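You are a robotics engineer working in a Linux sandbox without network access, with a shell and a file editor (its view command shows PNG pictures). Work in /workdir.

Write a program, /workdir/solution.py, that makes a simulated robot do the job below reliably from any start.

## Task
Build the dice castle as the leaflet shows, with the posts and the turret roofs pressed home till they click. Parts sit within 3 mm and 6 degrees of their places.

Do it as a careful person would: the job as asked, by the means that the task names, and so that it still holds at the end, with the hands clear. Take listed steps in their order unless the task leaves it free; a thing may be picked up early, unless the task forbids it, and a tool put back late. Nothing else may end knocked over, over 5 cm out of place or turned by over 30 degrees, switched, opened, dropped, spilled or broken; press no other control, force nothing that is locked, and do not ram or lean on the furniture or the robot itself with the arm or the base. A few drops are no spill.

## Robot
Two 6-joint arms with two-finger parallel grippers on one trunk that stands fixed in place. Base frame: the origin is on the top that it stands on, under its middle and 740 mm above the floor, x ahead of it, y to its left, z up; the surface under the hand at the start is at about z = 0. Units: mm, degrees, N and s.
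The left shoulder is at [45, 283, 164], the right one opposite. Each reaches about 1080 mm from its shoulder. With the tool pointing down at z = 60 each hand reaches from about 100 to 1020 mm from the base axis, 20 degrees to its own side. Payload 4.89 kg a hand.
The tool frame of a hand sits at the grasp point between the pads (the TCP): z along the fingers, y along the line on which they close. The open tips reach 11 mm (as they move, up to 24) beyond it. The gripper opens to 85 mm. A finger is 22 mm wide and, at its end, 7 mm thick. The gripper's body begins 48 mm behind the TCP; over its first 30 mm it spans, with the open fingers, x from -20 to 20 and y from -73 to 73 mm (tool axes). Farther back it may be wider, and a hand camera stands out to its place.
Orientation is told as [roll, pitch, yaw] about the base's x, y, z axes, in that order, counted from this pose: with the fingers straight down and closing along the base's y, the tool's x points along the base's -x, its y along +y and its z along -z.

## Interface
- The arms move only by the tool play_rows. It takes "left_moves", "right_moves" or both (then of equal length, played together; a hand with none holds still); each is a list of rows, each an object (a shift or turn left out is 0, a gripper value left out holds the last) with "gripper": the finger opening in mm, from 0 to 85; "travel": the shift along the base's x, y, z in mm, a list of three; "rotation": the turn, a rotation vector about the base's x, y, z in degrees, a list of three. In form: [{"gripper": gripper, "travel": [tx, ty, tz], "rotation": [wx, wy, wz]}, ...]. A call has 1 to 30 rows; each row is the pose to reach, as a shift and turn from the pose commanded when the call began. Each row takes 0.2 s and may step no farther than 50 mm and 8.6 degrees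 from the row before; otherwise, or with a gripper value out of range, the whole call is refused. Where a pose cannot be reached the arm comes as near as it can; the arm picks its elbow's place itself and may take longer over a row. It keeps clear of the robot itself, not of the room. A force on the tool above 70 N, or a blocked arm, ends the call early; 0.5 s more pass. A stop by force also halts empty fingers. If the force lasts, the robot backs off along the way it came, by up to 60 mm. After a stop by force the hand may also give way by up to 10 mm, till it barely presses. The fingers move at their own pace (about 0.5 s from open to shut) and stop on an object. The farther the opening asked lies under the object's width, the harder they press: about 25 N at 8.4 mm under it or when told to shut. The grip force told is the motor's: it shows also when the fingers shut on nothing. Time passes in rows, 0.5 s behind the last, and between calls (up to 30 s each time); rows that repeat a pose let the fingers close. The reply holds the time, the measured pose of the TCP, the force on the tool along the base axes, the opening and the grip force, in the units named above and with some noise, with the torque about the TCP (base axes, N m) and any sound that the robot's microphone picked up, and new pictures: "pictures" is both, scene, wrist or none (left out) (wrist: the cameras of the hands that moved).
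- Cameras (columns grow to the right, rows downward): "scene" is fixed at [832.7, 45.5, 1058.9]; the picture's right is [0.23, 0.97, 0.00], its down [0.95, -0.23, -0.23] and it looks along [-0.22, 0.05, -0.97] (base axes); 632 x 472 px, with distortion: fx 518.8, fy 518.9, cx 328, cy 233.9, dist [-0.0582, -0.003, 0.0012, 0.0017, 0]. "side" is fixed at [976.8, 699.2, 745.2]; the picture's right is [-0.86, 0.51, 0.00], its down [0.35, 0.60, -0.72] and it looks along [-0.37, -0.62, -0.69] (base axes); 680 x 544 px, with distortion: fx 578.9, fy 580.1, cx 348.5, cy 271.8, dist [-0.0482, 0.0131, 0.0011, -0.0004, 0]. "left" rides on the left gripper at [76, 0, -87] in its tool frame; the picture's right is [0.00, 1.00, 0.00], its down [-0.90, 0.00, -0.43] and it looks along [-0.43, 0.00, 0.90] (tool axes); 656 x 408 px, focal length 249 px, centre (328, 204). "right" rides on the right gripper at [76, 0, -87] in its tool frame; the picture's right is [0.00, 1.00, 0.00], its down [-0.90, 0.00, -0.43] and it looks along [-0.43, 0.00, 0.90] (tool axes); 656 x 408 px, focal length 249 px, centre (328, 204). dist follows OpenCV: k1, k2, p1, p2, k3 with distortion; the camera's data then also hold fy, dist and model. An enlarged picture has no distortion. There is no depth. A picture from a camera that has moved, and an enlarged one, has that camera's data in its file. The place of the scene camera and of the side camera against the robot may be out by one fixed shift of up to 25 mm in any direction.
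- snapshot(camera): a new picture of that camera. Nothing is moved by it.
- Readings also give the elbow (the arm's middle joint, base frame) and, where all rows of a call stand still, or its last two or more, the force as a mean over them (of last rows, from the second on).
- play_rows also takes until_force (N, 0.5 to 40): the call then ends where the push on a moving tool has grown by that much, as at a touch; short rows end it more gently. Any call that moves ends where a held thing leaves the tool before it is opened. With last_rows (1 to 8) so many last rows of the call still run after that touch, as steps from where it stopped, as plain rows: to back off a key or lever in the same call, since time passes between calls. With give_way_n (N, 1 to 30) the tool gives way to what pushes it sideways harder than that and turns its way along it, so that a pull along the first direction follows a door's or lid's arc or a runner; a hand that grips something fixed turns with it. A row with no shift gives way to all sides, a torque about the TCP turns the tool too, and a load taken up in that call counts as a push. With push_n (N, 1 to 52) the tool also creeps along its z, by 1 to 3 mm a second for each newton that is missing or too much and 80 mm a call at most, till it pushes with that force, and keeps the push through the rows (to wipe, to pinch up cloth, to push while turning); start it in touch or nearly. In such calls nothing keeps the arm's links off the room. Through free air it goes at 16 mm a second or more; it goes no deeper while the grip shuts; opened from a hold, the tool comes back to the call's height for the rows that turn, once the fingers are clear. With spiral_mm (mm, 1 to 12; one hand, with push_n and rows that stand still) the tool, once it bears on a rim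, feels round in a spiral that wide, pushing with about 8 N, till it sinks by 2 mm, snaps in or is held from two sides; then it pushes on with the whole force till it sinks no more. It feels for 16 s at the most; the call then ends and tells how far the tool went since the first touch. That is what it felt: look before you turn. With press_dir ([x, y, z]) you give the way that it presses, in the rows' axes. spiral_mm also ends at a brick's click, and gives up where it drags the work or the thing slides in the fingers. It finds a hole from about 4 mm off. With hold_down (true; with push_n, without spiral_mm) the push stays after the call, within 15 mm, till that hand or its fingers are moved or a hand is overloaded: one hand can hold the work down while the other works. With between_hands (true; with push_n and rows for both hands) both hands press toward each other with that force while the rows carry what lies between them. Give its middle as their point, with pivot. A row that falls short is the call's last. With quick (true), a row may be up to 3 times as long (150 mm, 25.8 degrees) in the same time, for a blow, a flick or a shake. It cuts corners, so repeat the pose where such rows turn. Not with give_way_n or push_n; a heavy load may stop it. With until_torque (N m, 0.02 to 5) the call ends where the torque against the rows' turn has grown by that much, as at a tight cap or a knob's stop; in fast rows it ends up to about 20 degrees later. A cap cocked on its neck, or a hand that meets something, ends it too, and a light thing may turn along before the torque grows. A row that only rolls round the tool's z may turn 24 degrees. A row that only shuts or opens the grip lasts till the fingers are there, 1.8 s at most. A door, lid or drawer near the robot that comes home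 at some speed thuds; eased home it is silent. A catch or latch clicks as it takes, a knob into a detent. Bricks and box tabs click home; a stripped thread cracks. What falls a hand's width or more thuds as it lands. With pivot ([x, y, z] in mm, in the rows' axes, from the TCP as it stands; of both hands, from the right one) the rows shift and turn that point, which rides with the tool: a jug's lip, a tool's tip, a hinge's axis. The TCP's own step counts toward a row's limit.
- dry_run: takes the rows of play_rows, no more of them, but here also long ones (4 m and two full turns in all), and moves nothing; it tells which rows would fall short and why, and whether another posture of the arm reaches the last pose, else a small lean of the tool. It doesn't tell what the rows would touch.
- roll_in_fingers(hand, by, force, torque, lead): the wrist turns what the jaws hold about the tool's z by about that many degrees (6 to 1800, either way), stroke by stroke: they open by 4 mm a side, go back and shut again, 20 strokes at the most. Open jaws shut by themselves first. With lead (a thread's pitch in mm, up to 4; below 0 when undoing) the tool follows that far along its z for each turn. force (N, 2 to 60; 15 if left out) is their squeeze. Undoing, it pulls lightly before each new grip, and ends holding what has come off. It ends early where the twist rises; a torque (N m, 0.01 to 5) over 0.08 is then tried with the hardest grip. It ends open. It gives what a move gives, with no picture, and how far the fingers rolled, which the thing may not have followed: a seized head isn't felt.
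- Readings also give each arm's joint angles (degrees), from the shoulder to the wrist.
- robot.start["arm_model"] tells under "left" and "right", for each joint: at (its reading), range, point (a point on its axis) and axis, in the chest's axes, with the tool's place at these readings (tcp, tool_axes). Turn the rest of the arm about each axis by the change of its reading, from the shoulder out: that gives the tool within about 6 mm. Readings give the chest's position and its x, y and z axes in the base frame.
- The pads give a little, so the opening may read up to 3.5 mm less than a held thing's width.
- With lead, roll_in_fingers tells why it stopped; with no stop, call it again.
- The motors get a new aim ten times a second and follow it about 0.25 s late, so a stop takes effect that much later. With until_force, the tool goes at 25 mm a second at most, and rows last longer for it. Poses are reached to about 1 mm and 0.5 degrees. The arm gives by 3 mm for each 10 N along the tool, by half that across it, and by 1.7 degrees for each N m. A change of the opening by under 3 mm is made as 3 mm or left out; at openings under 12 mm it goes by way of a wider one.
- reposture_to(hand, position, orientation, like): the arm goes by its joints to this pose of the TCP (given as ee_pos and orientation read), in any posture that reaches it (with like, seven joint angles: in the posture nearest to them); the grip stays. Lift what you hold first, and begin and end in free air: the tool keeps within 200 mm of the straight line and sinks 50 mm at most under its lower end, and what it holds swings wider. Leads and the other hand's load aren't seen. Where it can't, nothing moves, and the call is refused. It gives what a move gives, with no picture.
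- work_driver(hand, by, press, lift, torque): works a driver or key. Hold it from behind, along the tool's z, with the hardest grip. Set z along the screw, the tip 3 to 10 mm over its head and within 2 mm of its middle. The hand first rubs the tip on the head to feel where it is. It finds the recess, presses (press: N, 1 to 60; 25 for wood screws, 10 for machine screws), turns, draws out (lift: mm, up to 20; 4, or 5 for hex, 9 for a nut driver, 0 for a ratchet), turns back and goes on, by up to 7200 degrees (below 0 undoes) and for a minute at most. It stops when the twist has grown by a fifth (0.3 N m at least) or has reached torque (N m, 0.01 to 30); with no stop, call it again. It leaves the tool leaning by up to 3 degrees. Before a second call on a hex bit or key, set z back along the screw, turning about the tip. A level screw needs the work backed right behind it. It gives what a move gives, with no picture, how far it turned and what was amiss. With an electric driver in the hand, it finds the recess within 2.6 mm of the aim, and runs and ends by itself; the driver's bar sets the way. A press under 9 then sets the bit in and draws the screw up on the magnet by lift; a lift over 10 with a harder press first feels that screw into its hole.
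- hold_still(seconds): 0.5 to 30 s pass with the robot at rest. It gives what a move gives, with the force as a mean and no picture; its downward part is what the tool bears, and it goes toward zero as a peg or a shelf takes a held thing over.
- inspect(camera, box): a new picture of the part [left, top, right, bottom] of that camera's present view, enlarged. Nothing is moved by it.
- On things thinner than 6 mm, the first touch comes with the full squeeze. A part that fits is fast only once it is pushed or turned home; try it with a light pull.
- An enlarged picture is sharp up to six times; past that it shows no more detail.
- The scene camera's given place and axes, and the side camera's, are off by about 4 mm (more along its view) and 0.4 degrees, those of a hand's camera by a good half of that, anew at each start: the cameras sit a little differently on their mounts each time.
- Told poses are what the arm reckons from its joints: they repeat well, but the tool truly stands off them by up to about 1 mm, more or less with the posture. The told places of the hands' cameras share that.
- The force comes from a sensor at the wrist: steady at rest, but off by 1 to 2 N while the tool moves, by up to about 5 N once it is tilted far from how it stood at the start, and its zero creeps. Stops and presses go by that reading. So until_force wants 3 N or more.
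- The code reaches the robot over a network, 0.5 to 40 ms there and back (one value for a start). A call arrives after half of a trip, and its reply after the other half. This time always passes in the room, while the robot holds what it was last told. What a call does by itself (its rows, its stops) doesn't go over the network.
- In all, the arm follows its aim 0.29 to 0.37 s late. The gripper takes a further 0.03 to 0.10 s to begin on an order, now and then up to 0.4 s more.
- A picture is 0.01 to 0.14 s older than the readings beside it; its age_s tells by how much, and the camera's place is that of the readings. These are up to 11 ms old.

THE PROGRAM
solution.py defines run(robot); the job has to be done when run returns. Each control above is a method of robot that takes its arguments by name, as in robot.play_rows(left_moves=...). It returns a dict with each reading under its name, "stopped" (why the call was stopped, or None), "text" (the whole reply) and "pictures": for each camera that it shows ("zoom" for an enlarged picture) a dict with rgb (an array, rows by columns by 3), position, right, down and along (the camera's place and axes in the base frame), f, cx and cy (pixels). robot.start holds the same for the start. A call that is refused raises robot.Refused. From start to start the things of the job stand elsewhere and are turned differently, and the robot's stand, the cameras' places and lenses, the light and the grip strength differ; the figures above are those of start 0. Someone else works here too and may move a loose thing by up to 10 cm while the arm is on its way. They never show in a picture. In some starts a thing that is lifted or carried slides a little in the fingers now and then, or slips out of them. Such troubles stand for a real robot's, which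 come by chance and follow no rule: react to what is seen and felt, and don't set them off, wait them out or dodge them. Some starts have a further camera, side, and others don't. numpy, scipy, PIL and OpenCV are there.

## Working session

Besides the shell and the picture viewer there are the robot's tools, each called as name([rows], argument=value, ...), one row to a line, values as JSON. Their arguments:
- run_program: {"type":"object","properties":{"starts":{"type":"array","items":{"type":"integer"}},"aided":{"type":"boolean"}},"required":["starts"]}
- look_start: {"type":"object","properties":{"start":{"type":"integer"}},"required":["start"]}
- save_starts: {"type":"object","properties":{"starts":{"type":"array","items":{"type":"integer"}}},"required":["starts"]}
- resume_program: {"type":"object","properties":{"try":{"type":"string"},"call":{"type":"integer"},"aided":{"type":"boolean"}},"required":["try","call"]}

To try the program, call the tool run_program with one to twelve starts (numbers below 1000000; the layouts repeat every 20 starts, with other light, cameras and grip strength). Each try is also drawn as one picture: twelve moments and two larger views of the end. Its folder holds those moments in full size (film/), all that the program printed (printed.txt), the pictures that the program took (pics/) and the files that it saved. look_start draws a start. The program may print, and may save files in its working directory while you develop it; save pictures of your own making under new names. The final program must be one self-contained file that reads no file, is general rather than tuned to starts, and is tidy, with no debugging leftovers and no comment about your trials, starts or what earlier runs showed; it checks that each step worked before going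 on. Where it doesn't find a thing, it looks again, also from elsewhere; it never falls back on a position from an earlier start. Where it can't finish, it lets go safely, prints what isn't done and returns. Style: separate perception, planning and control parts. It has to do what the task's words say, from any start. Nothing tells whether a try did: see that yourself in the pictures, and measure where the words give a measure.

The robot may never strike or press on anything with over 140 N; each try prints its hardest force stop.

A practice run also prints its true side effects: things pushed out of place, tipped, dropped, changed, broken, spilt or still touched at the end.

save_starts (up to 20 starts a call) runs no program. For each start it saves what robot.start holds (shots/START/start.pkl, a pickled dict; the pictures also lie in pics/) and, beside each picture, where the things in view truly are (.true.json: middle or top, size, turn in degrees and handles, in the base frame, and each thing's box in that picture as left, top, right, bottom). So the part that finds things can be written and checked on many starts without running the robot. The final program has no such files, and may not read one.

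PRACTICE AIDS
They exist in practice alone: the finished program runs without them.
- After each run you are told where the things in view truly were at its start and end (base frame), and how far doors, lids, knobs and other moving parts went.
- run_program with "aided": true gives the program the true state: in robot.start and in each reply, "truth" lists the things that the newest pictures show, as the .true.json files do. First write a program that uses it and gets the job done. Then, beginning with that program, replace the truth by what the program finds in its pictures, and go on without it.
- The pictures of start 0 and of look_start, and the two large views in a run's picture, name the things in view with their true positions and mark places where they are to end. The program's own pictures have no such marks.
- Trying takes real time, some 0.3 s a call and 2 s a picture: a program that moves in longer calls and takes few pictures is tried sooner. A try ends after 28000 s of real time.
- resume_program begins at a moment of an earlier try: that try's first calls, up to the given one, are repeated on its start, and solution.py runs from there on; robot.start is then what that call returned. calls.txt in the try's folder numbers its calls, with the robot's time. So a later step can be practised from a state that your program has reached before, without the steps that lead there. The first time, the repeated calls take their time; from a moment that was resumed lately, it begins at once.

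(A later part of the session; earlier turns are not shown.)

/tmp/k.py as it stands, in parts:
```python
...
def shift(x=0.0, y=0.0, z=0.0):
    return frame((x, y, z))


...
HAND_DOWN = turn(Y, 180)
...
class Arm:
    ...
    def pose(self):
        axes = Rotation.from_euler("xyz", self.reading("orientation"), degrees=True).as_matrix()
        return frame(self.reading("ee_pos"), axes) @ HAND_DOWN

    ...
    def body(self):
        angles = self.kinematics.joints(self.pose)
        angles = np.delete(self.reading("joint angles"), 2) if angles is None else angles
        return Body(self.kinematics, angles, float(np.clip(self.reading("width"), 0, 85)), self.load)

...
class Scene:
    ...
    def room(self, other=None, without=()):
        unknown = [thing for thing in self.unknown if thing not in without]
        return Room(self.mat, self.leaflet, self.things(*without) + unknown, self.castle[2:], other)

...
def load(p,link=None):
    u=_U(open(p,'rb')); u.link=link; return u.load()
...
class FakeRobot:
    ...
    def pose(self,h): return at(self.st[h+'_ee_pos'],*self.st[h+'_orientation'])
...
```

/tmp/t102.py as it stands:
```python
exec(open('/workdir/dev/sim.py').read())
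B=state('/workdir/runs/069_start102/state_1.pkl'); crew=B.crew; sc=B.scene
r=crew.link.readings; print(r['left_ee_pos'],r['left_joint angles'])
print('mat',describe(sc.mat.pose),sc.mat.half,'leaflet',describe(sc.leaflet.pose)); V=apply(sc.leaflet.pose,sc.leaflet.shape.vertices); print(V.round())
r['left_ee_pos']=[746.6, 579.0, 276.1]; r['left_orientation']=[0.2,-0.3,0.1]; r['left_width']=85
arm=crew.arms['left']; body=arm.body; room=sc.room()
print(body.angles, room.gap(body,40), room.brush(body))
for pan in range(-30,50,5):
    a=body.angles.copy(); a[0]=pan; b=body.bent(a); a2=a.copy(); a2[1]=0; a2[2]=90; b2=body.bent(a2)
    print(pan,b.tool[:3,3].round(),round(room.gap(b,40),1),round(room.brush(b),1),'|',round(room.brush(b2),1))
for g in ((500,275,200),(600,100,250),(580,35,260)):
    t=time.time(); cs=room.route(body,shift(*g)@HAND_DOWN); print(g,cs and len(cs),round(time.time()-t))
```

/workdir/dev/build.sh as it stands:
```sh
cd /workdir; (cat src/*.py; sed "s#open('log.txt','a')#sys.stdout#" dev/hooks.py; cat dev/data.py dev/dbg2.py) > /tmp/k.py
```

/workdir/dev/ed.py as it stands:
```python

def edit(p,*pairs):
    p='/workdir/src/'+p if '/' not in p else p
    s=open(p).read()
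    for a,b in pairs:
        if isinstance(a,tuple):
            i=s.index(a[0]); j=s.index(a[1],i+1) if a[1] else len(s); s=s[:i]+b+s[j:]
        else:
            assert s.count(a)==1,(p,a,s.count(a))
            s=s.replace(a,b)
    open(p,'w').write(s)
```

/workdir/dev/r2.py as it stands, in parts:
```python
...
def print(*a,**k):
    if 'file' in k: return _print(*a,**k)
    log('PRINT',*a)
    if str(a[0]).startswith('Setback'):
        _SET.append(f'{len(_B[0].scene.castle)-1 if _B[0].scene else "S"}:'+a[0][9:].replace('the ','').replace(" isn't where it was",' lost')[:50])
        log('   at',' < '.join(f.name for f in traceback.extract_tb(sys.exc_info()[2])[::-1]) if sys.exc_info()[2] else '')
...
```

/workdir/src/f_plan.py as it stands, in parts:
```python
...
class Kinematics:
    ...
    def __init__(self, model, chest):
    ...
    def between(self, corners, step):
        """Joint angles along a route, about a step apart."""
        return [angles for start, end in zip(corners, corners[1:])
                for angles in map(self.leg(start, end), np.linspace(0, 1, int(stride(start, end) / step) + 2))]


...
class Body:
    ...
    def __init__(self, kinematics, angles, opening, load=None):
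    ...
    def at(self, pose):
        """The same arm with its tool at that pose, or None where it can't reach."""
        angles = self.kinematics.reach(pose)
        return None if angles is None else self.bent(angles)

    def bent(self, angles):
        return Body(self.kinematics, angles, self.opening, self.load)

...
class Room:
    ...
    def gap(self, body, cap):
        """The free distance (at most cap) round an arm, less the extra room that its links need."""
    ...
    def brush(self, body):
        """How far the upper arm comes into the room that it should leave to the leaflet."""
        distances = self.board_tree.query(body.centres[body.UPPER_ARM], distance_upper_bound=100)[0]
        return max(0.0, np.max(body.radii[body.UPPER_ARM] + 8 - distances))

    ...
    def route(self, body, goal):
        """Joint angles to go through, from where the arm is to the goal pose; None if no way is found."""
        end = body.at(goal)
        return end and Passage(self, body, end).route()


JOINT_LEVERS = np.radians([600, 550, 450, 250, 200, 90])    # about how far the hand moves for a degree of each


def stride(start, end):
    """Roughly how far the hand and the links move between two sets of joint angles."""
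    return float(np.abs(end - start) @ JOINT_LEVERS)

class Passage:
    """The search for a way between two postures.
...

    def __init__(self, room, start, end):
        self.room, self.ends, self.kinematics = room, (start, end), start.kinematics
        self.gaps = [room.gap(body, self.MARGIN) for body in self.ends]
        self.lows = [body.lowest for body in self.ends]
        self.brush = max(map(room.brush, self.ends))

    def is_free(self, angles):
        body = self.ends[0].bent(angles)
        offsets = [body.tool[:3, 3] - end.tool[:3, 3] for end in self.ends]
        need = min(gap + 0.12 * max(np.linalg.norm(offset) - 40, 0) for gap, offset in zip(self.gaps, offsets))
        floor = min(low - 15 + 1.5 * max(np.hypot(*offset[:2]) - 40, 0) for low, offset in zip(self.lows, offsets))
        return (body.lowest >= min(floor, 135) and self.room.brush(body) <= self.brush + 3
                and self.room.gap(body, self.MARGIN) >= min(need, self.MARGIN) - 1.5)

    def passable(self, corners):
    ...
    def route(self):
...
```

```bash
cd /workdir; cat > /tmp/e.py <<'E'
exec(open('/workdir/dev/ed.py').read())
edit('f_plan.py',('''        """Joint angles to go through, from where the arm is to the goal pose; None if no way is found."""
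        end = body.at(goal)
        return end and Passage(self, body, end).route()
''','''        """Joint angles to go through, from where the arm is to the goal pose; None if no way is found.

        An arm that the leaflet shuts in may pass closer by it than it otherwise would.
        """
        end = body.at(goal)
        for leeway in (3, 9, 18) if end else ():
            passage = Passage(self, body, end, leeway)
            if (corners := passage.route()) or not passage.meets_leaflet:
                return corners
        return None
'''),('''    def __init__(self, room, start, end):
        self.room, self.ends''','''    def __init__(self, room, start, end, leeway):
        self.room, self.ends'''),('''        self.brush = max(map(room.brush, self.ends))
''','''        self.brush, self.meets_leaflet = max(map(room.brush, self.ends)) + leeway, False
'''),('''        return (body.lowest >= min(floor, 135) and self.room.brush(body) <= self.brush + 3
                and self.room.gap(body, self.MARGIN) >= min(need, self.MARGIN) - 1.5)
''','''        if self.room.brush(body) > self.brush:
            self.meets_leaflet = True
            return False
        return body.lowest >= min(floor, 135) and self.room.gap(body, self.MARGIN) >= min(need, self.MARGIN) - 1.5
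'''))
E
python3 /tmp/e.py; sh dev/build.sh; cat > /tmp/t102c.py <<'E'
exec(open('/tmp/t102.py').read().split("for pan in")[0])
L0=sc.leaflet.pose.copy()
for d in ((0,0),(8,0),(-8,0),(0,10),(0,-10),(-15,10),(15,15)):
  sc.leaflet.pose=shift(*d,0)@L0; room=sc.room(); out=[]
  for g in ((500,275,200),(580,35,260)):
    t=time.time(); cs=room.route(body,shift(*g)@HAND_DOWN)
    out.append((cs and len(cs),cs and round(max(room.brush(body.bent(a)) for a in arm.kinematics.between(cs,10))),round(time.time()-t)))
  print(d,round(room.brush(body)),out)
E
python3 /tmp/t102c.py | tail -7; grep -n snap runs/067_start102/calls.txt | tr '\n' ';'
```

```text
(0, 0) 7 [(4, 16, 4), (3, 16, 4)]
(8, 0) 7 [(3, 10, 1), (3, 9, 1)]
(-8, 0) 8 [(3, 17, 4), (3, 15, 4)]
(0, 10) 17 [(3, 20, 0), (3, 19, 1)]
(0, -10) 0 [(3, 3, 1), (3, 3, 1)]
(-15, 10) 20 [(3, 29, 4), (3, 27, 4)]
(15, 15) 20 [(4, 21, 0), (4, 22, 0)]
134:134 424.9 s snapshot;250:250 770.6 s snapshot;
```

```bash
cd /workdir; cat src/*.py > solution.py; cp solution.py dev/final_v4.py; python3 -m py_compile solution.py; rm -rf __pycache__; awk 'length>120' solution.py | wc -l
```

```text
0
```

run_program(starts=[102,107])

```text
start 102: the program ran to its end; ended at 1258 s after 567 calls; force stops 0; side effects: none; picture: runs/070_start102/film.png
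truly, at the start (base frame, mm): dice ramp middle [662.0, -237.0, 26.0], turned -80.0 degrees; battlement ring middle [587.0, -93.0, 19.0], turned -93.0 degrees; gate wall middle [501.0, 175.0, 56.0], turned 90.0 degrees; plain wall middle [501.0, 275.0, 56.0], turned 90.0 degrees; window wall middle [529.0, 359.0, 62.0], turned 180.0 degrees; window wall middle [530.0, 419.0, 62.0], turned -180.0 degrees; orange baffle middle [599.0, 362.0, 27.0], turned -85.0 degrees; yellow baffle middle [631.0, 285.0, 58.0], turned 90.0 degrees; banner middle [730.0, 185.0, 44.0], turned 90.0 degrees; banner middle [730.0, 285.0, 44.0], turned 90.0 degrees; corner post middle [500.0, -95.0, 71.0], turned 90.0 degrees; corner post middle [500.0, -160.0, 71.0], turned 90.0 degrees; corner post middle [500.0, -225.0, 71.0], turned 90.0 degrees; corner post middle [500.0, -290.0, 71.0], turned 90.0 degrees; turret roof middle [740.0, -58.0, 14.0], turned -95.0 degrees; turret roof middle [715.0, -168.0, 14.0], turned -146.0 degrees
truly, at the end (base frame, mm): dice ramp middle [583.0, 35.0, 29.0], turned 90.0 degrees; battlement ring middle [584.0, 36.0, 145.0], turned -90.0 degrees; gate wall middle [619.0, 36.0, 70.0], turned 90.0 degrees; plain wall middle [547.0, 35.0, 70.0], turned 90.0 degrees; window wall middle [583.0, -1.0, 76.0], turned -179.0 degrees; window wall middle [583.0, 71.0, 76.0], turned -180.0 degrees; orange baffle middle [602.0, 35.0, 98.0], turned 90.0 degrees; yellow baffle middle [564.0, 35.0, 109.0], turned 90.0 degrees; banner middle [715.0, -11.0, 58.0], turned 90.0 degrees; banner middle [715.0, 83.0, 58.0], turned 90.0 degrees; corner post middle [547.0, 71.0, 75.0], turned 90.0 degrees; corner post middle [619.0, 0.0, 75.0], turned 89.0 degrees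; corner post middle [619.0, 71.0, 75.0], turned 90.0 degrees; corner post middle [547.0, -1.0, 75.0], turned 89.0 degrees; turret roof middle [548.0, 72.0, 167.0], turned 127.0 degrees; turret roof middle [620.0, 0.0, 167.0], turned -52.0 degrees
Setback: the roof isn't where it was
The castle is built.

start 107: the program ran to its end; ended at 1328 s after 588 calls; force stops 0; side effects: none; picture: runs/070_start107/film.png
truly, at the start (base frame, mm): dice ramp middle [615.0, -215.0, 26.0], turned 90.0 degrees; battlement ring middle [592.0, -81.0, 19.0], turned -152.0 degrees; gate wall middle [501.0, 225.0, 56.0], turned 90.0 degrees; plain wall middle [501.0, 325.0, 56.0], turned 90.0 degrees; window wall middle [530.0, 409.0, 62.0], turned -180.0 degrees; window wall middle [530.0, 469.0, 62.0], turned -180.0 degrees; orange baffle middle [701.0, 409.0, 24.0], turned -25.0 degrees; yellow baffle middle [631.0, 335.0, 58.0], turned 90.0 degrees; banner middle [730.0, 235.0, 44.0], turned 90.0 degrees; banner middle [730.0, 335.0, 44.0], turned 90.0 degrees; corner post middle [500.0, -45.0, 71.0], turned 90.0 degrees; corner post middle [500.0, -110.0, 71.0], turned 90.0 degrees; corner post middle [500.0, -175.0, 71.0], turned 90.0 degrees; corner post middle [500.0, -240.0, 71.0], turned 90.0 degrees; turret roof middle [683.0, -196.0, 14.0], turned 2.0 degrees; turret roof middle [738.0, -180.0, 14.0], turned 69.0 degrees
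truly, at the end (base frame, mm): dice ramp middle [583.0, 85.0, 29.0], turned 90.0 degrees; battlement ring middle [583.0, 85.0, 145.0], turned -180.0 degrees; gate wall middle [619.0, 85.0, 70.0], turned 90.0 degrees; plain wall middle [547.0, 85.0, 70.0], turned 90.0 degrees; window wall middle [583.0, 121.0, 76.0], turned -180.0 degrees; window wall middle [583.0, 48.0, 76.0], turned -180.0 degrees; orange baffle middle [602.0, 85.0, 98.0], turned 90.0 degrees; yellow baffle middle [564.0, 85.0, 109.0], turned 90.0 degrees; banner middle [715.0, 38.0, 58.0], turned 90.0 degrees; banner middle [715.0, 132.0, 58.0], turned 90.0 degrees; corner post middle [547.0, 49.0, 75.0], turned 89.0 degrees; corner post middle [547.0, 121.0, 75.0], turned 90.0 degrees; corner post middle [619.0, 121.0, 75.0], turned 89.0 degrees; corner post middle [619.0, 49.0, 75.0], turned 91.0 degrees; turret roof middle [620.0, 49.0, 167.0], turned -75.0 degrees; turret roof middle [547.0, 121.0, 167.0], turned 105.0 degrees
Setback: the window wall isn't where it was
The castle is built.
```

```bash
cd /workdir; cat src/*.py | cmp - solution.py && cmp solution.py dev/final_v4.py && echo same; ls runs | tail -3
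```

```text
same
069_start102
070_start102
070_start107
```

run_program(starts=[108,109,115,118,119,122])

```text
start 108: the program ran to its end; ended at 1135 s after 518 calls; force stops 0; side effects: none; picture: runs/071_start108/film.png
truly, at the start (base frame, mm): dice ramp middle [578.0, -106.0, 26.0], turned 90.0 degrees; battlement ring middle [622.0, 1.0, 19.0], turned -102.0 degrees; gate wall middle [501.0, 325.0, 56.0], turned 90.0 degrees; plain wall middle [501.0, 425.0, 56.0], turned 90.0 degrees; window wall middle [530.0, 509.0, 62.0], turned -180.0 degrees; window wall middle [530.0, 569.0, 62.0], turned -180.0 degrees; orange baffle middle [634.0, 325.0, 46.0], turned 90.0 degrees; yellow baffle middle [631.0, 435.0, 58.0], turned 90.0 degrees; banner middle [730.0, 335.0, 44.0], turned 90.0 degrees; banner middle [730.0, 435.0, 44.0], turned 90.0 degrees; corner post middle [500.0, 55.0, 71.0], turned 90.0 degrees; corner post middle [500.0, -10.0, 71.0], turned 90.0 degrees; corner post middle [500.0, -75.0, 71.0], turned 90.0 degrees; corner post middle [500.0, -140.0, 71.0], turned 90.0 degrees; turret roof middle [638.0, -95.0, 14.0], turned -179.0 degrees; turret roof middle [730.0, -5.0, 23.0], turned 90.0 degrees
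truly, at the end (base frame, mm): dice ramp middle [584.0, 185.0, 29.0], turned 91.0 degrees; battlement ring middle [584.0, 186.0, 145.0], turned -90.0 degrees; gate wall middle [619.0, 186.0, 70.0], turned 90.0 degrees; plain wall middle [547.0, 185.0, 70.0], turned 90.0 degrees; window wall middle [584.0, 150.0, 76.0], turned -180.0 degrees; window wall middle [583.0, 222.0, 76.0], turned -179.0 degrees; orange baffle middle [603.0, 185.0, 98.0], turned 90.0 degrees; yellow baffle middle [564.0, 185.0, 109.0], turned 90.0 degrees; banner middle [716.0, 140.0, 58.0], turned 90.0 degrees; banner middle [715.0, 234.0, 58.0], turned 90.0 degrees; corner post middle [619.0, 222.0, 75.0], turned 90.0 degrees; corner post middle [547.0, 221.0, 75.0], turned 90.0 degrees; corner post middle [620.0, 150.0, 75.0], turned 90.0 degrees; corner post middle [548.0, 149.0, 75.0], turned 90.0 degrees; turret roof middle [548.0, 150.0, 167.0], turned -130.0 degrees; turret roof middle [620.0, 150.0, 167.0], turned 87.0 degrees
The castle is built.

start 109: the program ran to its end; ended at 1223 s after 543 calls; force stops 0; side effects: none; picture: runs/071_start109/film.png
truly, at the start (base frame, mm): dice ramp middle [583.0, -174.0, 26.0], turned -50.0 degrees; battlement ring middle [588.0, -28.0, 19.0], turned 121.0 degrees; gate wall middle [501.0, 275.0, 56.0], turned 90.0 degrees; plain wall middle [501.0, 375.0, 56.0], turned 90.0 degrees; window wall middle [530.0, 459.0, 62.0], turned -180.0 degrees; window wall middle [530.0, 519.0, 62.0], turned -180.0 degrees; orange baffle middle [651.0, 512.0, 24.0], turned 86.0 degrees; yellow baffle middle [631.0, 385.0, 58.0], turned 90.0 degrees; banner middle [730.0, 285.0, 44.0], turned 90.0 degrees; banner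 middle [730.0, 385.0, 44.0], turned 90.0 degrees; corner post middle [500.0, 5.0, 71.0], turned 90.0 degrees; corner post middle [500.0, -60.0, 71.0], turned 90.0 degrees; corner post middle [500.0, -125.0, 71.0], turned 90.0 degrees; corner post middle [500.0, -190.0, 71.0], turned 90.0 degrees; turret roof middle [716.0, -51.0, 14.0], turned -24.0 degrees; turret roof middle [690.0, -173.0, 14.0], turned -77.0 degrees
truly, at the end (base frame, mm): dice ramp middle [583.0, 135.0, 29.0], turned 90.0 degrees; battlement ring middle [584.0, 136.0, 145.0], turned 0.0 degrees; gate wall middle [619.0, 135.0, 70.0], turned 90.0 degrees; plain wall middle [547.0, 135.0, 70.0], turned 90.0 degrees; window wall middle [583.0, 99.0, 76.0], turned -180.0 degrees; window wall middle [583.0, 171.0, 76.0], turned -179.0 degrees; orange baffle middle [602.0, 135.0, 98.0], turned 90.0 degrees; yellow baffle middle [564.0, 134.0, 109.0], turned 90.0 degrees; banner middle [716.0, 182.0, 58.0], turned 91.0 degrees; banner middle [716.0, 88.0, 58.0], turned 90.0 degrees; corner post middle [619.0, 99.0, 75.0], turned 91.0 degrees; corner post middle [547.0, 99.0, 75.0], turned 90.0 degrees; corner post middle [619.0, 171.0, 75.0], turned 90.0 degrees; corner post middle [547.0, 171.0, 75.0], turned 91.0 degrees; turret roof middle [548.0, 172.0, 167.0], turned -76.0 degrees; turret roof middle [620.0, 100.0, 167.0], turned -47.0 degrees
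The castle is built.

start 115: the program ran to its end; ended at 1229 s after 543 calls; force stops 0; side effects: none; picture: runs/071_start115/film.png
truly, at the start (base frame, mm): dice ramp middle [569.0, -262.0, 26.0], turned 11.0 degrees; battlement ring middle [620.0, -105.0, 19.0], turned -98.0 degrees; gate wall middle [501.0, 175.0, 56.0], turned 90.0 degrees; plain wall middle [501.0, 275.0, 56.0], turned 90.0 degrees; window wall middle [530.0, 359.0, 62.0], turned -180.0 degrees; window wall middle [530.0, 419.0, 62.0], turned -180.0 degrees; orange baffle middle [634.0, 175.0, 46.0], turned 90.0 degrees; yellow baffle middle [631.0, 285.0, 58.0], turned 90.0 degrees; banner middle [730.0, 185.0, 44.0], turned 90.0 degrees; banner middle [730.0, 285.0, 44.0], turned 90.0 degrees; corner post middle [500.0, -95.0, 71.0], turned 90.0 degrees; corner post middle [500.0, -160.0, 71.0], turned 90.0 degrees; corner post middle [500.0, -225.0, 71.0], turned 90.0 degrees; corner post middle [500.0, -290.0, 71.0], turned 90.0 degrees; turret roof middle [700.0, -156.0, 14.0], turned 68.0 degrees; turret roof middle [678.0, -270.0, 14.0], turned 73.0 degrees
truly, at the end (base frame, mm): dice ramp middle [583.0, 35.0, 29.0], turned 90.0 degrees; battlement ring middle [584.0, 35.0, 145.0], turned -180.0 degrees; gate wall middle [619.0, 35.0, 70.0], turned 90.0 degrees; plain wall middle [547.0, 35.0, 70.0], turned 90.0 degrees; window wall middle [583.0, -1.0, 76.0], turned -179.0 degrees; window wall middle [583.0, 71.0, 76.0], turned 180.0 degrees; orange baffle middle [603.0, 35.0, 98.0], turned 90.0 degrees; yellow baffle middle [564.0, 35.0, 109.0], turned 90.0 degrees; banner middle [715.0, 82.0, 58.0], turned 90.0 degrees; banner middle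 [715.0, -12.0, 58.0], turned 90.0 degrees; corner post middle [547.0, -1.0, 75.0], turned 89.0 degrees; corner post middle [619.0, -1.0, 75.0], turned 91.0 degrees; corner post middle [619.0, 71.0, 75.0], turned 90.0 degrees; corner post middle [547.0, 71.0, 75.0], turned 89.0 degrees; turret roof middle [620.0, -1.0, 167.0], turned -49.0 degrees; turret roof middle [548.0, 71.0, 167.0], turned 147.0 degrees
The castle is built.

start 118: the program ran to its end; ended at 1317 s after 559 calls; force stops 0; side effects: none; picture: runs/071_start118/film.png
truly, at the start (base frame, mm): dice ramp middle [645.0, -277.0, 26.0], turned 3.0 degrees; battlement ring middle [420.0, -243.0, 16.0], turned -80.0 degrees; gate wall middle [501.0, 175.0, 56.0], turned 90.0 degrees; plain wall middle [501.0, 275.0, 56.0], turned 90.0 degrees; window wall middle [530.0, 359.0, 62.0], turned -180.0 degrees; window wall middle [530.0, 420.0, 62.0], turned -180.0 degrees; orange baffle middle [601.0, 418.0, 26.0], turned -85.0 degrees; yellow baffle middle [631.0, 285.0, 58.0], turned 90.0 degrees; banner middle [730.0, 185.0, 44.0], turned 90.0 degrees; banner middle [730.0, 285.0, 44.0], turned 90.0 degrees; corner post middle [500.0, -95.0, 71.0], turned 90.0 degrees; corner post middle [500.0, -160.0, 71.0], turned 90.0 degrees; corner post middle [500.0, -225.0, 71.0], turned 90.0 degrees; corner post middle [500.0, -290.0, 71.0], turned 90.0 degrees; turret roof middle [643.0, -57.0, 14.0], turned 24.0 degrees; turret roof middle [462.0, 6.0, 14.0], turned 80.0 degrees
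truly, at the end (base frame, mm): dice ramp middle [583.0, 34.0, 29.0], turned 90.0 degrees; battlement ring middle [583.0, 35.0, 145.0], turned -180.0 degrees; gate wall middle [619.0, 35.0, 70.0], turned 90.0 degrees; plain wall middle [547.0, 35.0, 70.0], turned 90.0 degrees; window wall middle [583.0, -2.0, 76.0], turned -180.0 degrees; window wall middle [583.0, 71.0, 76.0], turned 180.0 degrees; orange baffle middle [602.0, 35.0, 98.0], turned 90.0 degrees; yellow baffle middle [563.0, 34.0, 109.0], turned 90.0 degrees; banner middle [715.0, -12.0, 58.0], turned 90.0 degrees; banner middle [715.0, 82.0, 58.0], turned 92.0 degrees; corner post middle [547.0, -1.0, 75.0], turned 89.0 degrees; corner post middle [547.0, 71.0, 75.0], turned 89.0 degrees; corner post middle [619.0, 71.0, 75.0], turned 90.0 degrees; corner post middle [619.0, -1.0, 75.0], turned 90.0 degrees; turret roof middle [619.0, 71.0, 167.0], turned 38.0 degrees; turret roof middle [619.0, -1.0, 167.0], turned 64.0 degrees
The castle is built.

start 119: the program ran to its end; ended at 1253 s after 556 calls; force stops 0; side effects: none; picture: runs/071_start119/film.png
truly, at the start (base frame, mm): dice ramp middle [595.0, -181.0, 26.0], turned 57.0 degrees; battlement ring middle [594.0, -67.0, 19.0], turned 0.0 degrees; gate wall middle [501.0, 275.0, 56.0], turned 90.0 degrees; plain wall middle [501.0, 375.0, 56.0], turned 90.0 degrees; window wall middle [530.0, 459.0, 62.0], turned -180.0 degrees; window wall middle [530.0, 519.0, 62.0], turned -180.0 degrees; orange baffle middle [634.0, 275.0, 46.0], turned 90.0 degrees; yellow baffle middle [631.0, 385.0, 58.0], turned 90.0 degrees; banner middle [730.0, 285.0, 44.0], turned 90.0 degrees; banner middle [730.0, 385.0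, 44.0], turned 90.0 degrees; corner post middle [500.0, 5.0, 71.0], turned 90.0 degrees; corner post middle [500.0, -60.0, 71.0], turned 90.0 degrees; corner post middle [500.0, -125.0, 71.0], turned 90.0 degrees; corner post middle [500.0, -190.0, 71.0], turned 90.0 degrees; turret roof middle [671.0, -158.0, 14.0], turned 62.0 degrees; turret roof middle [444.0, -102.0, 8.0], turned 52.0 degrees
truly, at the end (base frame, mm): dice ramp middle [582.0, 135.0, 29.0], turned 90.0 degrees; battlement ring middle [583.0, 135.0, 145.0], turned 0.0 degrees; gate wall middle [619.0, 135.0, 70.0], turned 90.0 degrees; plain wall middle [547.0, 135.0, 70.0], turned 90.0 degrees; window wall middle [583.0, 99.0, 76.0], turned -180.0 degrees; window wall middle [583.0, 171.0, 76.0], turned 180.0 degrees; orange baffle middle [602.0, 135.0, 98.0], turned 90.0 degrees; yellow baffle middle [563.0, 135.0, 109.0], turned 90.0 degrees; banner middle [715.0, 182.0, 58.0], turned 91.0 degrees; banner middle [715.0, 88.0, 58.0], turned 90.0 degrees; corner post middle [547.0, 99.0, 75.0], turned 89.0 degrees; corner post middle [547.0, 171.0, 75.0], turned 90.0 degrees; corner post middle [619.0, 171.0, 75.0], turned 90.0 degrees; corner post middle [619.0, 99.0, 75.0], turned 90.0 degrees; turret roof middle [547.0, 172.0, 167.0], turned 168.0 degrees; turret roof middle [619.0, 171.0, 167.0], turned 56.0 degrees
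The castle is built.

start 122: the program ran to its end; ended at 1428 s after 583 calls; force stops 0; side effects: none; picture: runs/071_start122/film.png
truly, at the start (base frame, mm): dice ramp middle [662.0, -237.0, 26.0], turned -80.0 degrees; battlement ring middle [587.0, -93.0, 19.0], turned -93.0 degrees; gate wall middle [501.0, 175.0, 56.0], turned 90.0 degrees; plain wall middle [501.0, 275.0, 56.0], turned 90.0 degrees; window wall middle [529.0, 359.0, 62.0], turned 180.0 degrees; window wall middle [530.0, 419.0, 62.0], turned -180.0 degrees; orange baffle middle [599.0, 362.0, 27.0], turned -86.0 degrees; yellow baffle middle [631.0, 285.0, 58.0], turned 90.0 degrees; banner middle [730.0, 185.0, 44.0], turned 90.0 degrees; banner middle [730.0, 285.0, 44.0], turned 90.0 degrees; corner post middle [500.0, -95.0, 71.0], turned 90.0 degrees; corner post middle [500.0, -160.0, 71.0], turned 90.0 degrees; corner post middle [500.0, -225.0, 71.0], turned 90.0 degrees; corner post middle [500.0, -290.0, 71.0], turned 90.0 degrees; turret roof middle [740.0, -58.0, 14.0], turned -95.0 degrees; turret roof middle [715.0, -168.0, 14.0], turned -146.0 degrees
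truly, at the end (base frame, mm): dice ramp middle [584.0, 35.0, 29.0], turned 90.0 degrees; battlement ring middle [583.0, 36.0, 145.0], turned -90.0 degrees; gate wall middle [619.0, 35.0, 70.0], turned 90.0 degrees; plain wall middle [548.0, 35.0, 70.0], turned 90.0 degrees; window wall middle [583.0, -1.0, 76.0], turned -180.0 degrees; window wall middle [584.0, 71.0, 76.0], turned 180.0 degrees; orange baffle middle [603.0, 36.0, 98.0], turned 90.0 degrees; yellow baffle middle [564.0, 35.0, 109.0], turned 90.0 degrees; banner middle [716.0, -12.0, 58.0], turned -90.0 degrees; banner middle [716.0, 82.0, 58.0], turned -89.0 degrees; corner post middle [547.0, 71.0, 75.0], turned 90.0 degrees; corner post middle [619.0, 71.0, 75.0], turned 90.0 degrees; corner post middle [547.0, -1.0, 75.0], turned 90.0 degrees; corner post middle [620.0, -1.0, 75.0], turned 88.0 degrees; turret roof middle [547.0, -1.0, 167.0], turned -149.0 degrees; turret roof middle [619.0, 0.0, 167.0], turned -56.0 degrees
Setback: the window wall isn't where it was
The castle is built.
```

```bash
cd /workdir; grep -n -i "banner" src/c_kit.py src/e_find.py src/b_shapes.py; grep -n "^BANNER" -A9 src/c_kit.py; python3 - <<'E'
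import json,glob
f=sorted(glob.glob('shots/*/pics/000_scene.true.json'))[0]
d=json.load(open(f)); d=d if isinstance(d,list) else d.get('things',d)
print([t for t in d if 'banner' in t['name']][:1])
E
ls runs/071_start122/pics/*.png | tail -8; ls runs/071_start119/pics/*.png | tail -4
```

```text
src/c_kit.py:66:def banner_shape():
src/c_kit.py:141:BANNER = Kind("banner", banner_shape(), [X], 2,
src/c_kit.py:177:    *(Step(BANNER, shift(*socket), BASE, 12) for socket in SOCKETS),
141:BANNER = Kind("banner", banner_shape(), [X], 2,
142-              [Grip((0, 0, 54), X, 5, -Z, (11,)), Grip((0, 0, 9), Y, 13, X, (5, 1)), Grip((0, 0, 50), Y, 20, X, (3,))],
143-              lathe([(9, -12), (9, 0)], "pale"))
144-# Turned end for end, these two look much the same.
145-FLIPS = {POST: shift(z=POST_HEIGHT) @ turn(X, 180), PLAIN: shift(z=LOW_WALL) @ turn(X, 180)}
146-
147-
148-class Thing:
149-    holder = None       # the Thing that it stands in
150-    examined = False    # whether it has been looked at from close by
[{'name': 'banner', 'centre': [730.0, 185.0, 44.0], 'size': [20.0, 13.0, 76.0], 'yaw': 90.0, 'tilt': 0, 'foot_top_z': [6.0, 82.0], 'box': [380, 288, 392, 297]}]
runs/071_start122/pics/613_zoom.png
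runs/071_start122/pics/616_zoom.png
runs/071_start122/pics/625_zoom.png
runs/071_start122/pics/626_zoom.png
runs/071_start122/pics/628_zoom.png
runs/071_start122/pics/629_zoom.png
runs/071_start122/pics/633_zoom.png
runs/071_start122/pics/634_zoom.png
runs/071_start119/pics/599_zoom.png
runs/071_start119/pics/600_zoom.png
runs/071_start119/pics/604_zoom.png
runs/071_start119/pics/605_zoom.png
```

```bash
cd /workdir; sed -n 64,76p src/c_kit.py; sed -n 84,122p src/c_kit.py; python3 - <<'E'
import cv2,glob,numpy as np
rows=[]
for s in (122,119):
    fs=sorted(glob.glob(f'runs/071_start{s}/pics/*_zoom.png'))[-2:]
    rows.append(np.hstack([cv2.resize(cv2.imread(f),(656,408)) for f in fs]))
cv2.imwrite('/tmp/m.png',np.vstack(rows))
E
ls /workdir /workdir/dev/*.png 2>/dev/null | head -30
```

```text
def banner_shape():
    flag = [(x, y, z) for x in (-2.5, 2.5) for y, z in ((0, 28), (9.6, 35.7), (-9.6, 35.7), (9.6, 60), (-9.6, 60))]
    return Shape([lathe([(3, 0), (3, -10.8), (1.6, -12)], "yellow"), lathe([(2, 14.2), (2, 64)], "yellow"),
                  lathe([(5.6, 0), (6.5, 0.8), (6.5, 13.3), (5.6, 14.2)], "yellow"), Solid(np.array(flag), "blue")])


def on_leaflet(across, up):
    """Points of the leaflet's leaning board, from the table under the middle of its lower edge."""
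    lean = np.radians(LEAFLET_LEAN)
    return np.multiply.outer(across, Y) + np.multiply.outer(up, (-np.cos(lean), 0, np.sin(lean))) + LEAFLET_FOOT * Z


# Where a part can be held: the middle between the pads, the line on which they close, the part's width there,
# the best direction for the fingers to point in, and how far the tips may reach beyond the middle (best first).
# Tips that stop short of the middle are for a thing that lies flat: they then feel for what it lies on.
Grip = collections.namedtuple("Grip", "middle closing width pointing depths")


class Kind:
    """A sort of thing.

    lies: the directions that can point down when it lies loose; turns: how many turns about z leave it the same;
    grips: best first; holder: what it may stand in; sways: whether it leans in there; rights: the lean from which
    it rights itself when let go.
    """

    def __init__(self, name, shape, lies, turns=1, grips=(), holder=None, sways=False, rights=0):
        self.name, self.shape, self.turns, self.grips = name, shape, turns, grips
        self.paint, self.holder = shape.solids[0].paint, holder and Shape([holder])
        self.rests = [(align(unit(down), -Z), shape) for down in lies]
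        if holder:
            self.rests.append((np.eye(4), Shape(shape.solids + [holder], shape.holes)))
        self.sways, self.rights = sways, rights
        self.is_slender, self.is_round = bool(holder) and len(lies) == 1, turns > 4
        self.symmetries = [turn(Z, 360 * i / turns) for i in range(turns)]


def wall_kind(name, height, **features):
    grips = [Grip((0, 0, height - 10), X, 3, -Z, (10,)), *(Grip((0, 0, z), Y, 63, X, (8, -1)) for z in (45, 25, 65)),
             *(Grip((0, 21.5, z), X, 3, -Y, (10,)) for z in (50, 14, height - 14)),
             *(Grip((0, 0, z), Y, 63, X, (-1,)) for z in (35, 55, 75))]
    return Kind(name, wall_shape(height, **features), [X], 2, grips, box((-5, 5), (-36, 36), (0, 16), "pale"), True)


def baffle_kind(paint, drop):
    grips = [Grip((0, 0, 3), X, 10, -Z, (8,)), Grip((8, 0, -drop), Y, 54, -X, (6, 0)),
             Grip((28, 0, -drop - 12.4), unit((0.42, 0, 0.91)), 3, unit((-0.91, 0, 0.42)), (6,))]
    lies = [(-np.sin(angle), 0, -np.cos(angle)) for angle in np.radians([30, 45, 60, 74, 90, 180, 210, 235])]
    return Kind(paint + " baffle", baffle_shape(drop, paint), lies + [Y, -Y], 1, grips, STAND_PLATE)

/workdir:
dev
m1.png
m2.png
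pics
runs
shots
solution.py
src
start0
tools_montage.py
```

View /tmp/m.png

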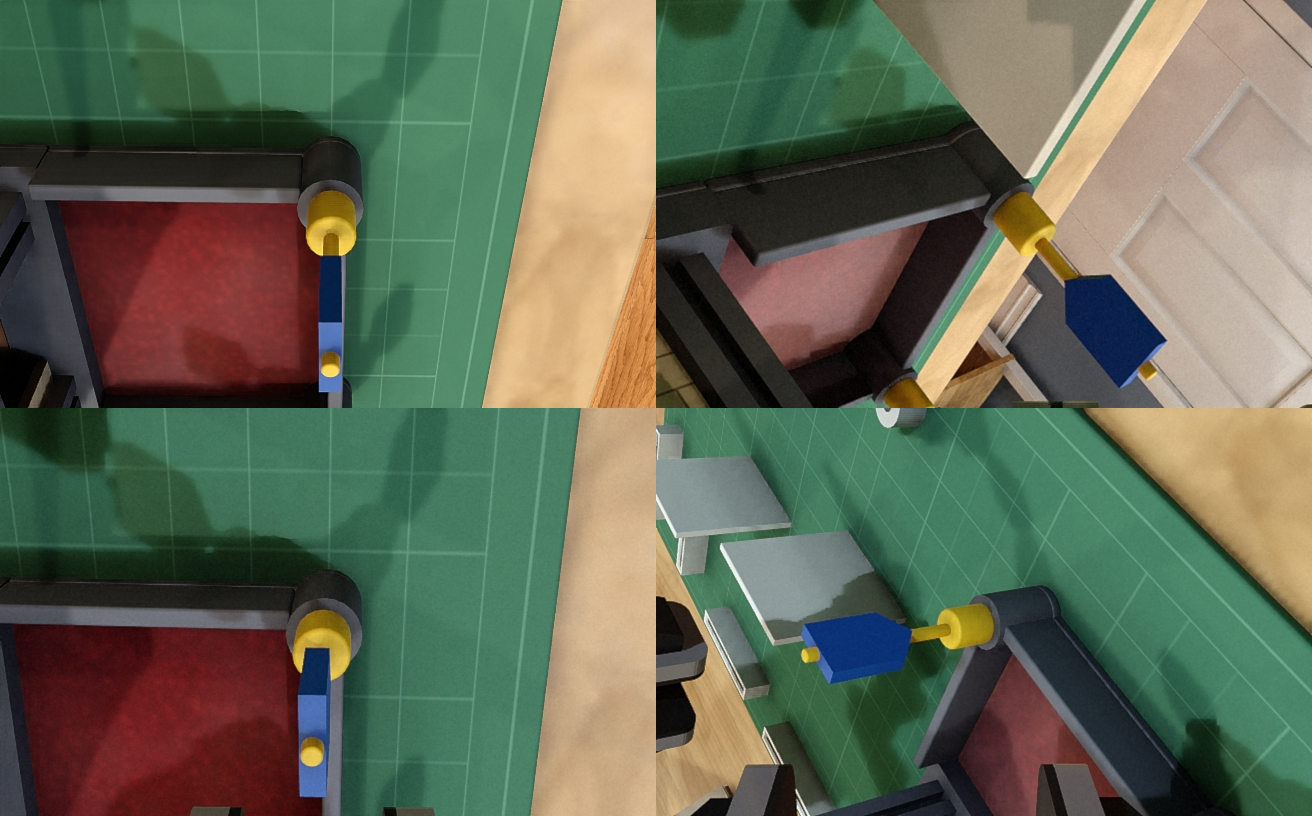

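run_program(starts=[111,112,113])

```text
start 111: the program ran to its end; ended at 1170 s after 523 calls; force stops 0; side effects: none; picture: runs/072_start111/film.png
truly, at the start (base frame, mm): dice ramp middle [397.0, -250.0, 20.0], turned 152.0 degrees; battlement ring middle [626.0, -164.0, 19.0], turned -149.0 degrees; gate wall middle [501.0, 175.0, 56.0], turned 90.0 degrees; plain wall middle [501.0, 275.0, 56.0], turned 90.0 degrees; window wall middle [530.0, 359.0, 62.0], turned -180.0 degrees; window wall middle [530.0, 419.0, 62.0], turned -180.0 degrees; orange baffle middle [674.0, 414.0, 24.0], turned 92.0 degrees; yellow baffle middle [631.0, 285.0, 58.0], turned 90.0 degrees; banner middle [730.0, 185.0, 44.0], turned 90.0 degrees; banner middle [730.0, 285.0, 44.0], turned 90.0 degrees; corner post middle [500.0, -95.0, 71.0], turned 90.0 degrees; corner post middle [500.0, -160.0, 71.0], turned 90.0 degrees; corner post middle [500.0, -225.0, 71.0], turned 90.0 degrees; corner post middle [500.0, -290.0, 71.0], turned 90.0 degrees; turret roof middle [468.0, -49.0, 14.0], turned 139.0 degrees; turret roof middle [419.0, -126.0, 8.0], turned 21.0 degrees
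truly, at the end (base frame, mm): dice ramp middle [583.0, 35.0, 29.0], turned 90.0 degrees; battlement ring middle [583.0, 35.0, 145.0], turned -179.0 degrees; gate wall middle [619.0, 35.0, 70.0], turned 90.0 degrees; plain wall middle [547.0, 35.0, 70.0], turned 90.0 degrees; window wall middle [583.0, -1.0, 76.0], turned -180.0 degrees; window wall middle [583.0, 71.0, 76.0], turned -180.0 degrees; orange baffle middle [603.0, 35.0, 98.0], turned 90.0 degrees; yellow baffle middle [564.0, 34.0, 109.0], turned 90.0 degrees; banner middle [715.0, 82.0, 58.0], turned 91.0 degrees; banner middle [715.0, -12.0, 58.0], turned 90.0 degrees; corner post middle [547.0, -1.0, 75.0], turned 90.0 degrees; corner post middle [619.0, 71.0, 75.0], turned 90.0 degrees; corner post middle [547.0, 71.0, 75.0], turned 91.0 degrees; corner post middle [619.0, -1.0, 75.0], turned 89.0 degrees; turret roof middle [547.0, 71.0, 167.0], turned 111.0 degrees; turret roof middle [619.0, 72.0, 167.0], turned 138.0 degrees
The castle is built.

start 112: the program ran to its end; ended at 1349 s after 645 calls; force stops 0; side effects: none; picture: runs/072_start112/film.png
truly, at the start (base frame, mm): dice ramp middle [472.0, 98.0, 26.0], turned 92.0 degrees; battlement ring middle [615.0, -35.0, 19.0], turned 90.0 degrees; gate wall middle [501.0, 275.0, 56.0], turned 90.0 degrees; plain wall middle [501.0, 375.0, 56.0], turned 90.0 degrees; window wall middle [530.0, 459.0, 62.0], turned -180.0 degrees; window wall middle [530.0, 519.0, 62.0], turned -180.0 degrees; orange baffle middle [634.0, 275.0, 46.0], turned 90.0 degrees; yellow baffle middle [631.0, 385.0, 58.0], turned 90.0 degrees; banner middle [730.0, 285.0, 44.0], turned 90.0 degrees; banner middle [730.0,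 385.0, 44.0], turned 90.0 degrees; corner post middle [500.0, 5.0, 71.0], turned 90.0 degrees; corner post middle [500.0, -60.0, 71.0], turned 90.0 degrees; corner post middle [500.0, -125.0, 71.0], turned 90.0 degrees; corner post middle [500.0, -190.0, 71.0], turned 90.0 degrees; turret roof middle [679.0, -136.0, 14.0], turned -22.0 degrees; turret roof middle [559.0, -140.0, 14.0], turned 42.0 degrees
truly, at the end (base frame, mm): dice ramp middle [584.0, 135.0, 29.0], turned 90.0 degrees; battlement ring middle [584.0, 135.0, 145.0], turned 90.0 degrees; gate wall middle [619.0, 135.0, 70.0], turned 90.0 degrees; plain wall middle [548.0, 135.0, 70.0], turned 90.0 degrees; window wall middle [583.0, 100.0, 76.0], turned 180.0 degrees; window wall middle [583.0, 171.0, 76.0], turned 179.0 degrees; orange baffle middle [603.0, 135.0, 98.0], turned 90.0 degrees; yellow baffle middle [564.0, 135.0, 109.0], turned 90.0 degrees; banner middle [715.0, 88.0, 58.0], turned 89.0 degrees; banner middle [716.0, 182.0, 58.0], turned 90.0 degrees; corner post middle [619.0, 99.0, 75.0], turned 90.0 degrees; corner post middle [619.0, 171.0, 75.0], turned 89.0 degrees; corner post middle [547.0, 171.0, 75.0], turned 90.0 degrees; corner post middle [547.0, 99.0, 75.0], turned 89.0 degrees; turret roof middle [620.0, 171.0, 167.0], turned 165.0 degrees; turret roof middle [548.0, 171.0, 167.0], turned -114.0 degrees
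Setback: the ramp doesn't go in
Setback: the window wall isn't where it was
The castle is built.

start 113: the program ran to its end; ended at 1463 s after 649 calls; force stops 0; side effects: none; picture: runs/072_start113/film.png
truly, at the start (base frame, mm): dice ramp middle [408.0, -223.0, 20.0], turned 158.0 degrees; battlement ring middle [603.0, -147.0, 19.0], turned 112.0 degrees; gate wall middle [501.0, 175.0, 56.0], turned 90.0 degrees; plain wall middle [501.0, 275.0, 56.0], turned 90.0 degrees; window wall middle [530.0, 359.0, 62.0], turned -180.0 degrees; window wall middle [530.0, 419.0, 62.0], turned -180.0 degrees; orange baffle middle [739.0, 369.0, 24.0], turned 29.0 degrees; yellow baffle middle [631.0, 285.0, 58.0], turned 90.0 degrees; banner middle [730.0, 185.0, 44.0], turned 90.0 degrees; banner middle [730.0, 285.0, 44.0], turned 90.0 degrees; corner post middle [500.0, -95.0, 71.0], turned 90.0 degrees; corner post middle [500.0, -160.0, 71.0], turned 90.0 degrees; corner post middle [500.0, -225.0, 71.0], turned 90.0 degrees; corner post middle [500.0, -290.0, 71.0], turned 90.0 degrees; turret roof middle [659.0, -251.0, 14.0], turned -157.0 degrees; turret roof middle [506.0, 8.0, 14.0], turned 87.0 degrees
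truly, at the end (base frame, mm): dice ramp middle [583.0, 35.0, 29.0], turned 90.0 degrees; battlement ring middle [583.0, 35.0, 145.0], turned 90.0 degrees; gate wall middle [619.0, 35.0, 70.0], turned 90.0 degrees; plain wall middle [547.0, 35.0, 70.0], turned 90.0 degrees; window wall middle [582.0, 71.0, 76.0], turned 180.0 degrees; window wall middle [583.0, -1.0, 76.0], turned -180.0 degrees; orange baffle middle [602.0, 35.0, 98.0], turned 90.0 degrees; yellow baffle middle [563.0, 35.0, 109.0], turned 90.0 degrees; banner middle [715.0, -11.0, 58.0], turned 90.0 degrees; banner middle [715.0, 83.0, 58.0], turned 91.0 degrees; corner post middle [619.0, -1.0, 75.0], turned 90.0 degrees; corner post middle [547.0, 71.0, 75.0], turned 90.0 degrees; corner post middle [619.0, 71.0, 75.0], turned 90.0 degrees; corner post middle [547.0, -1.0, 75.0], turned 89.0 degrees; turret roof middle [619.0, -1.0, 167.0], turned -70.0 degrees; turret roof middle [619.0, 71.0, 167.0], turned 83.0 degrees
Setback: the left arm fell short
Setback: the left arm fell short
The castle is built.
```

```bash
cd /workdir; cmp solution.py dev/final_v4.py && echo same; grep -n -i -E "open\(|pickle|truth|imwrite|debug|TODO|start [0-9]|trial" solution.py; grep -n "^import\|^from" solution.py | tr '\n' ';'; python3 - <<'E'
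import cv2,glob,numpy as np
ims=[]
for r in ['070_start107','071_start108','071_start109','071_start115','071_start118','071_start119','071_start122','072_start111','072_start112','072_start113','070_start102']:
    im=cv2.imread(sorted(glob.glob(f'runs/{r}/film/*.png'))[-1]); f=im.astype(float)
    hsv=cv2.cvtColor(im,cv2.COLOR_BGR2HSV)
    green=((hsv[...,0]>55)&(hsv[...,0]<95)&(hsv[...,1]>60)).astype(np.uint8)
    n,lab,st,_=cv2.connectedComponentsWithStats(green); k=1+st[1:,4].argmax()
    hull=np.zeros_like(green); cv2.fillConvexPoly(hull,cv2.convexHull(cv2.findNonZero((lab==k).astype(np.uint8))),1)
    red=(f[...,2]>2.2*f[...,1])&(f[...,2]>2.0*f[...,0])&(f[...,2]>60)&(hull>0)
    y,x=np.median(np.argwhere(red),axis=0).astype(int)
    p=cv2.copyMakeBorder(im,100,100,100,100,0); c=cv2.resize(p[y+10:y+150,x+40:x+160],None,fx=2.6,fy=2.6,interpolation=cv2.INTER_CUBIC)
    cv2.putText(c,r[9:],(4,20),0,.7,(255,255,255),2); ims.append(c)
ims.append(0*ims[0]); cv2.imwrite('/tmp/m.png',np.vstack([np.hstack(ims[i:i+4]) for i in (0,4,8)]))
E
```

```text
same
919:        """Improves a pose by random trials that keep it at its rest's height."""
6:import collections;7:import functools;8:import itertools;10:import cv2;11:import numpy as np;12:from scipy import ndimage;13:from scipy.linalg import block_diag;14:from scipy.optimize import least_squares, linear_sum_assignment;15:from scipy.spatial import ConvexHull, cKDTree;16:from scipy.spatial.distance import cdist;17:from scipy.spatial.transform import Rotation;
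```

View /tmp/m.png

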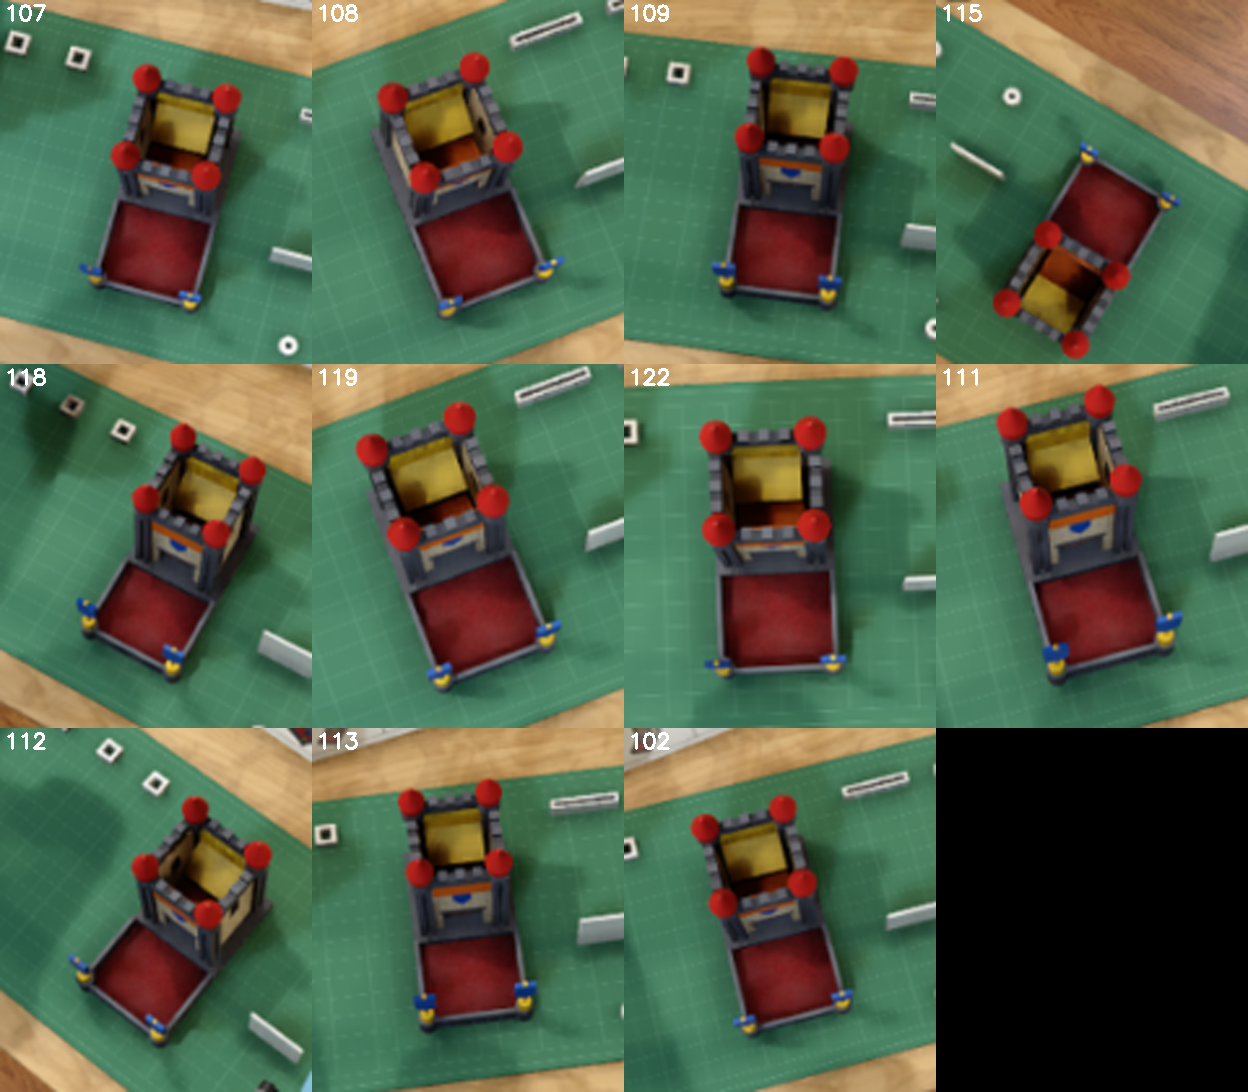

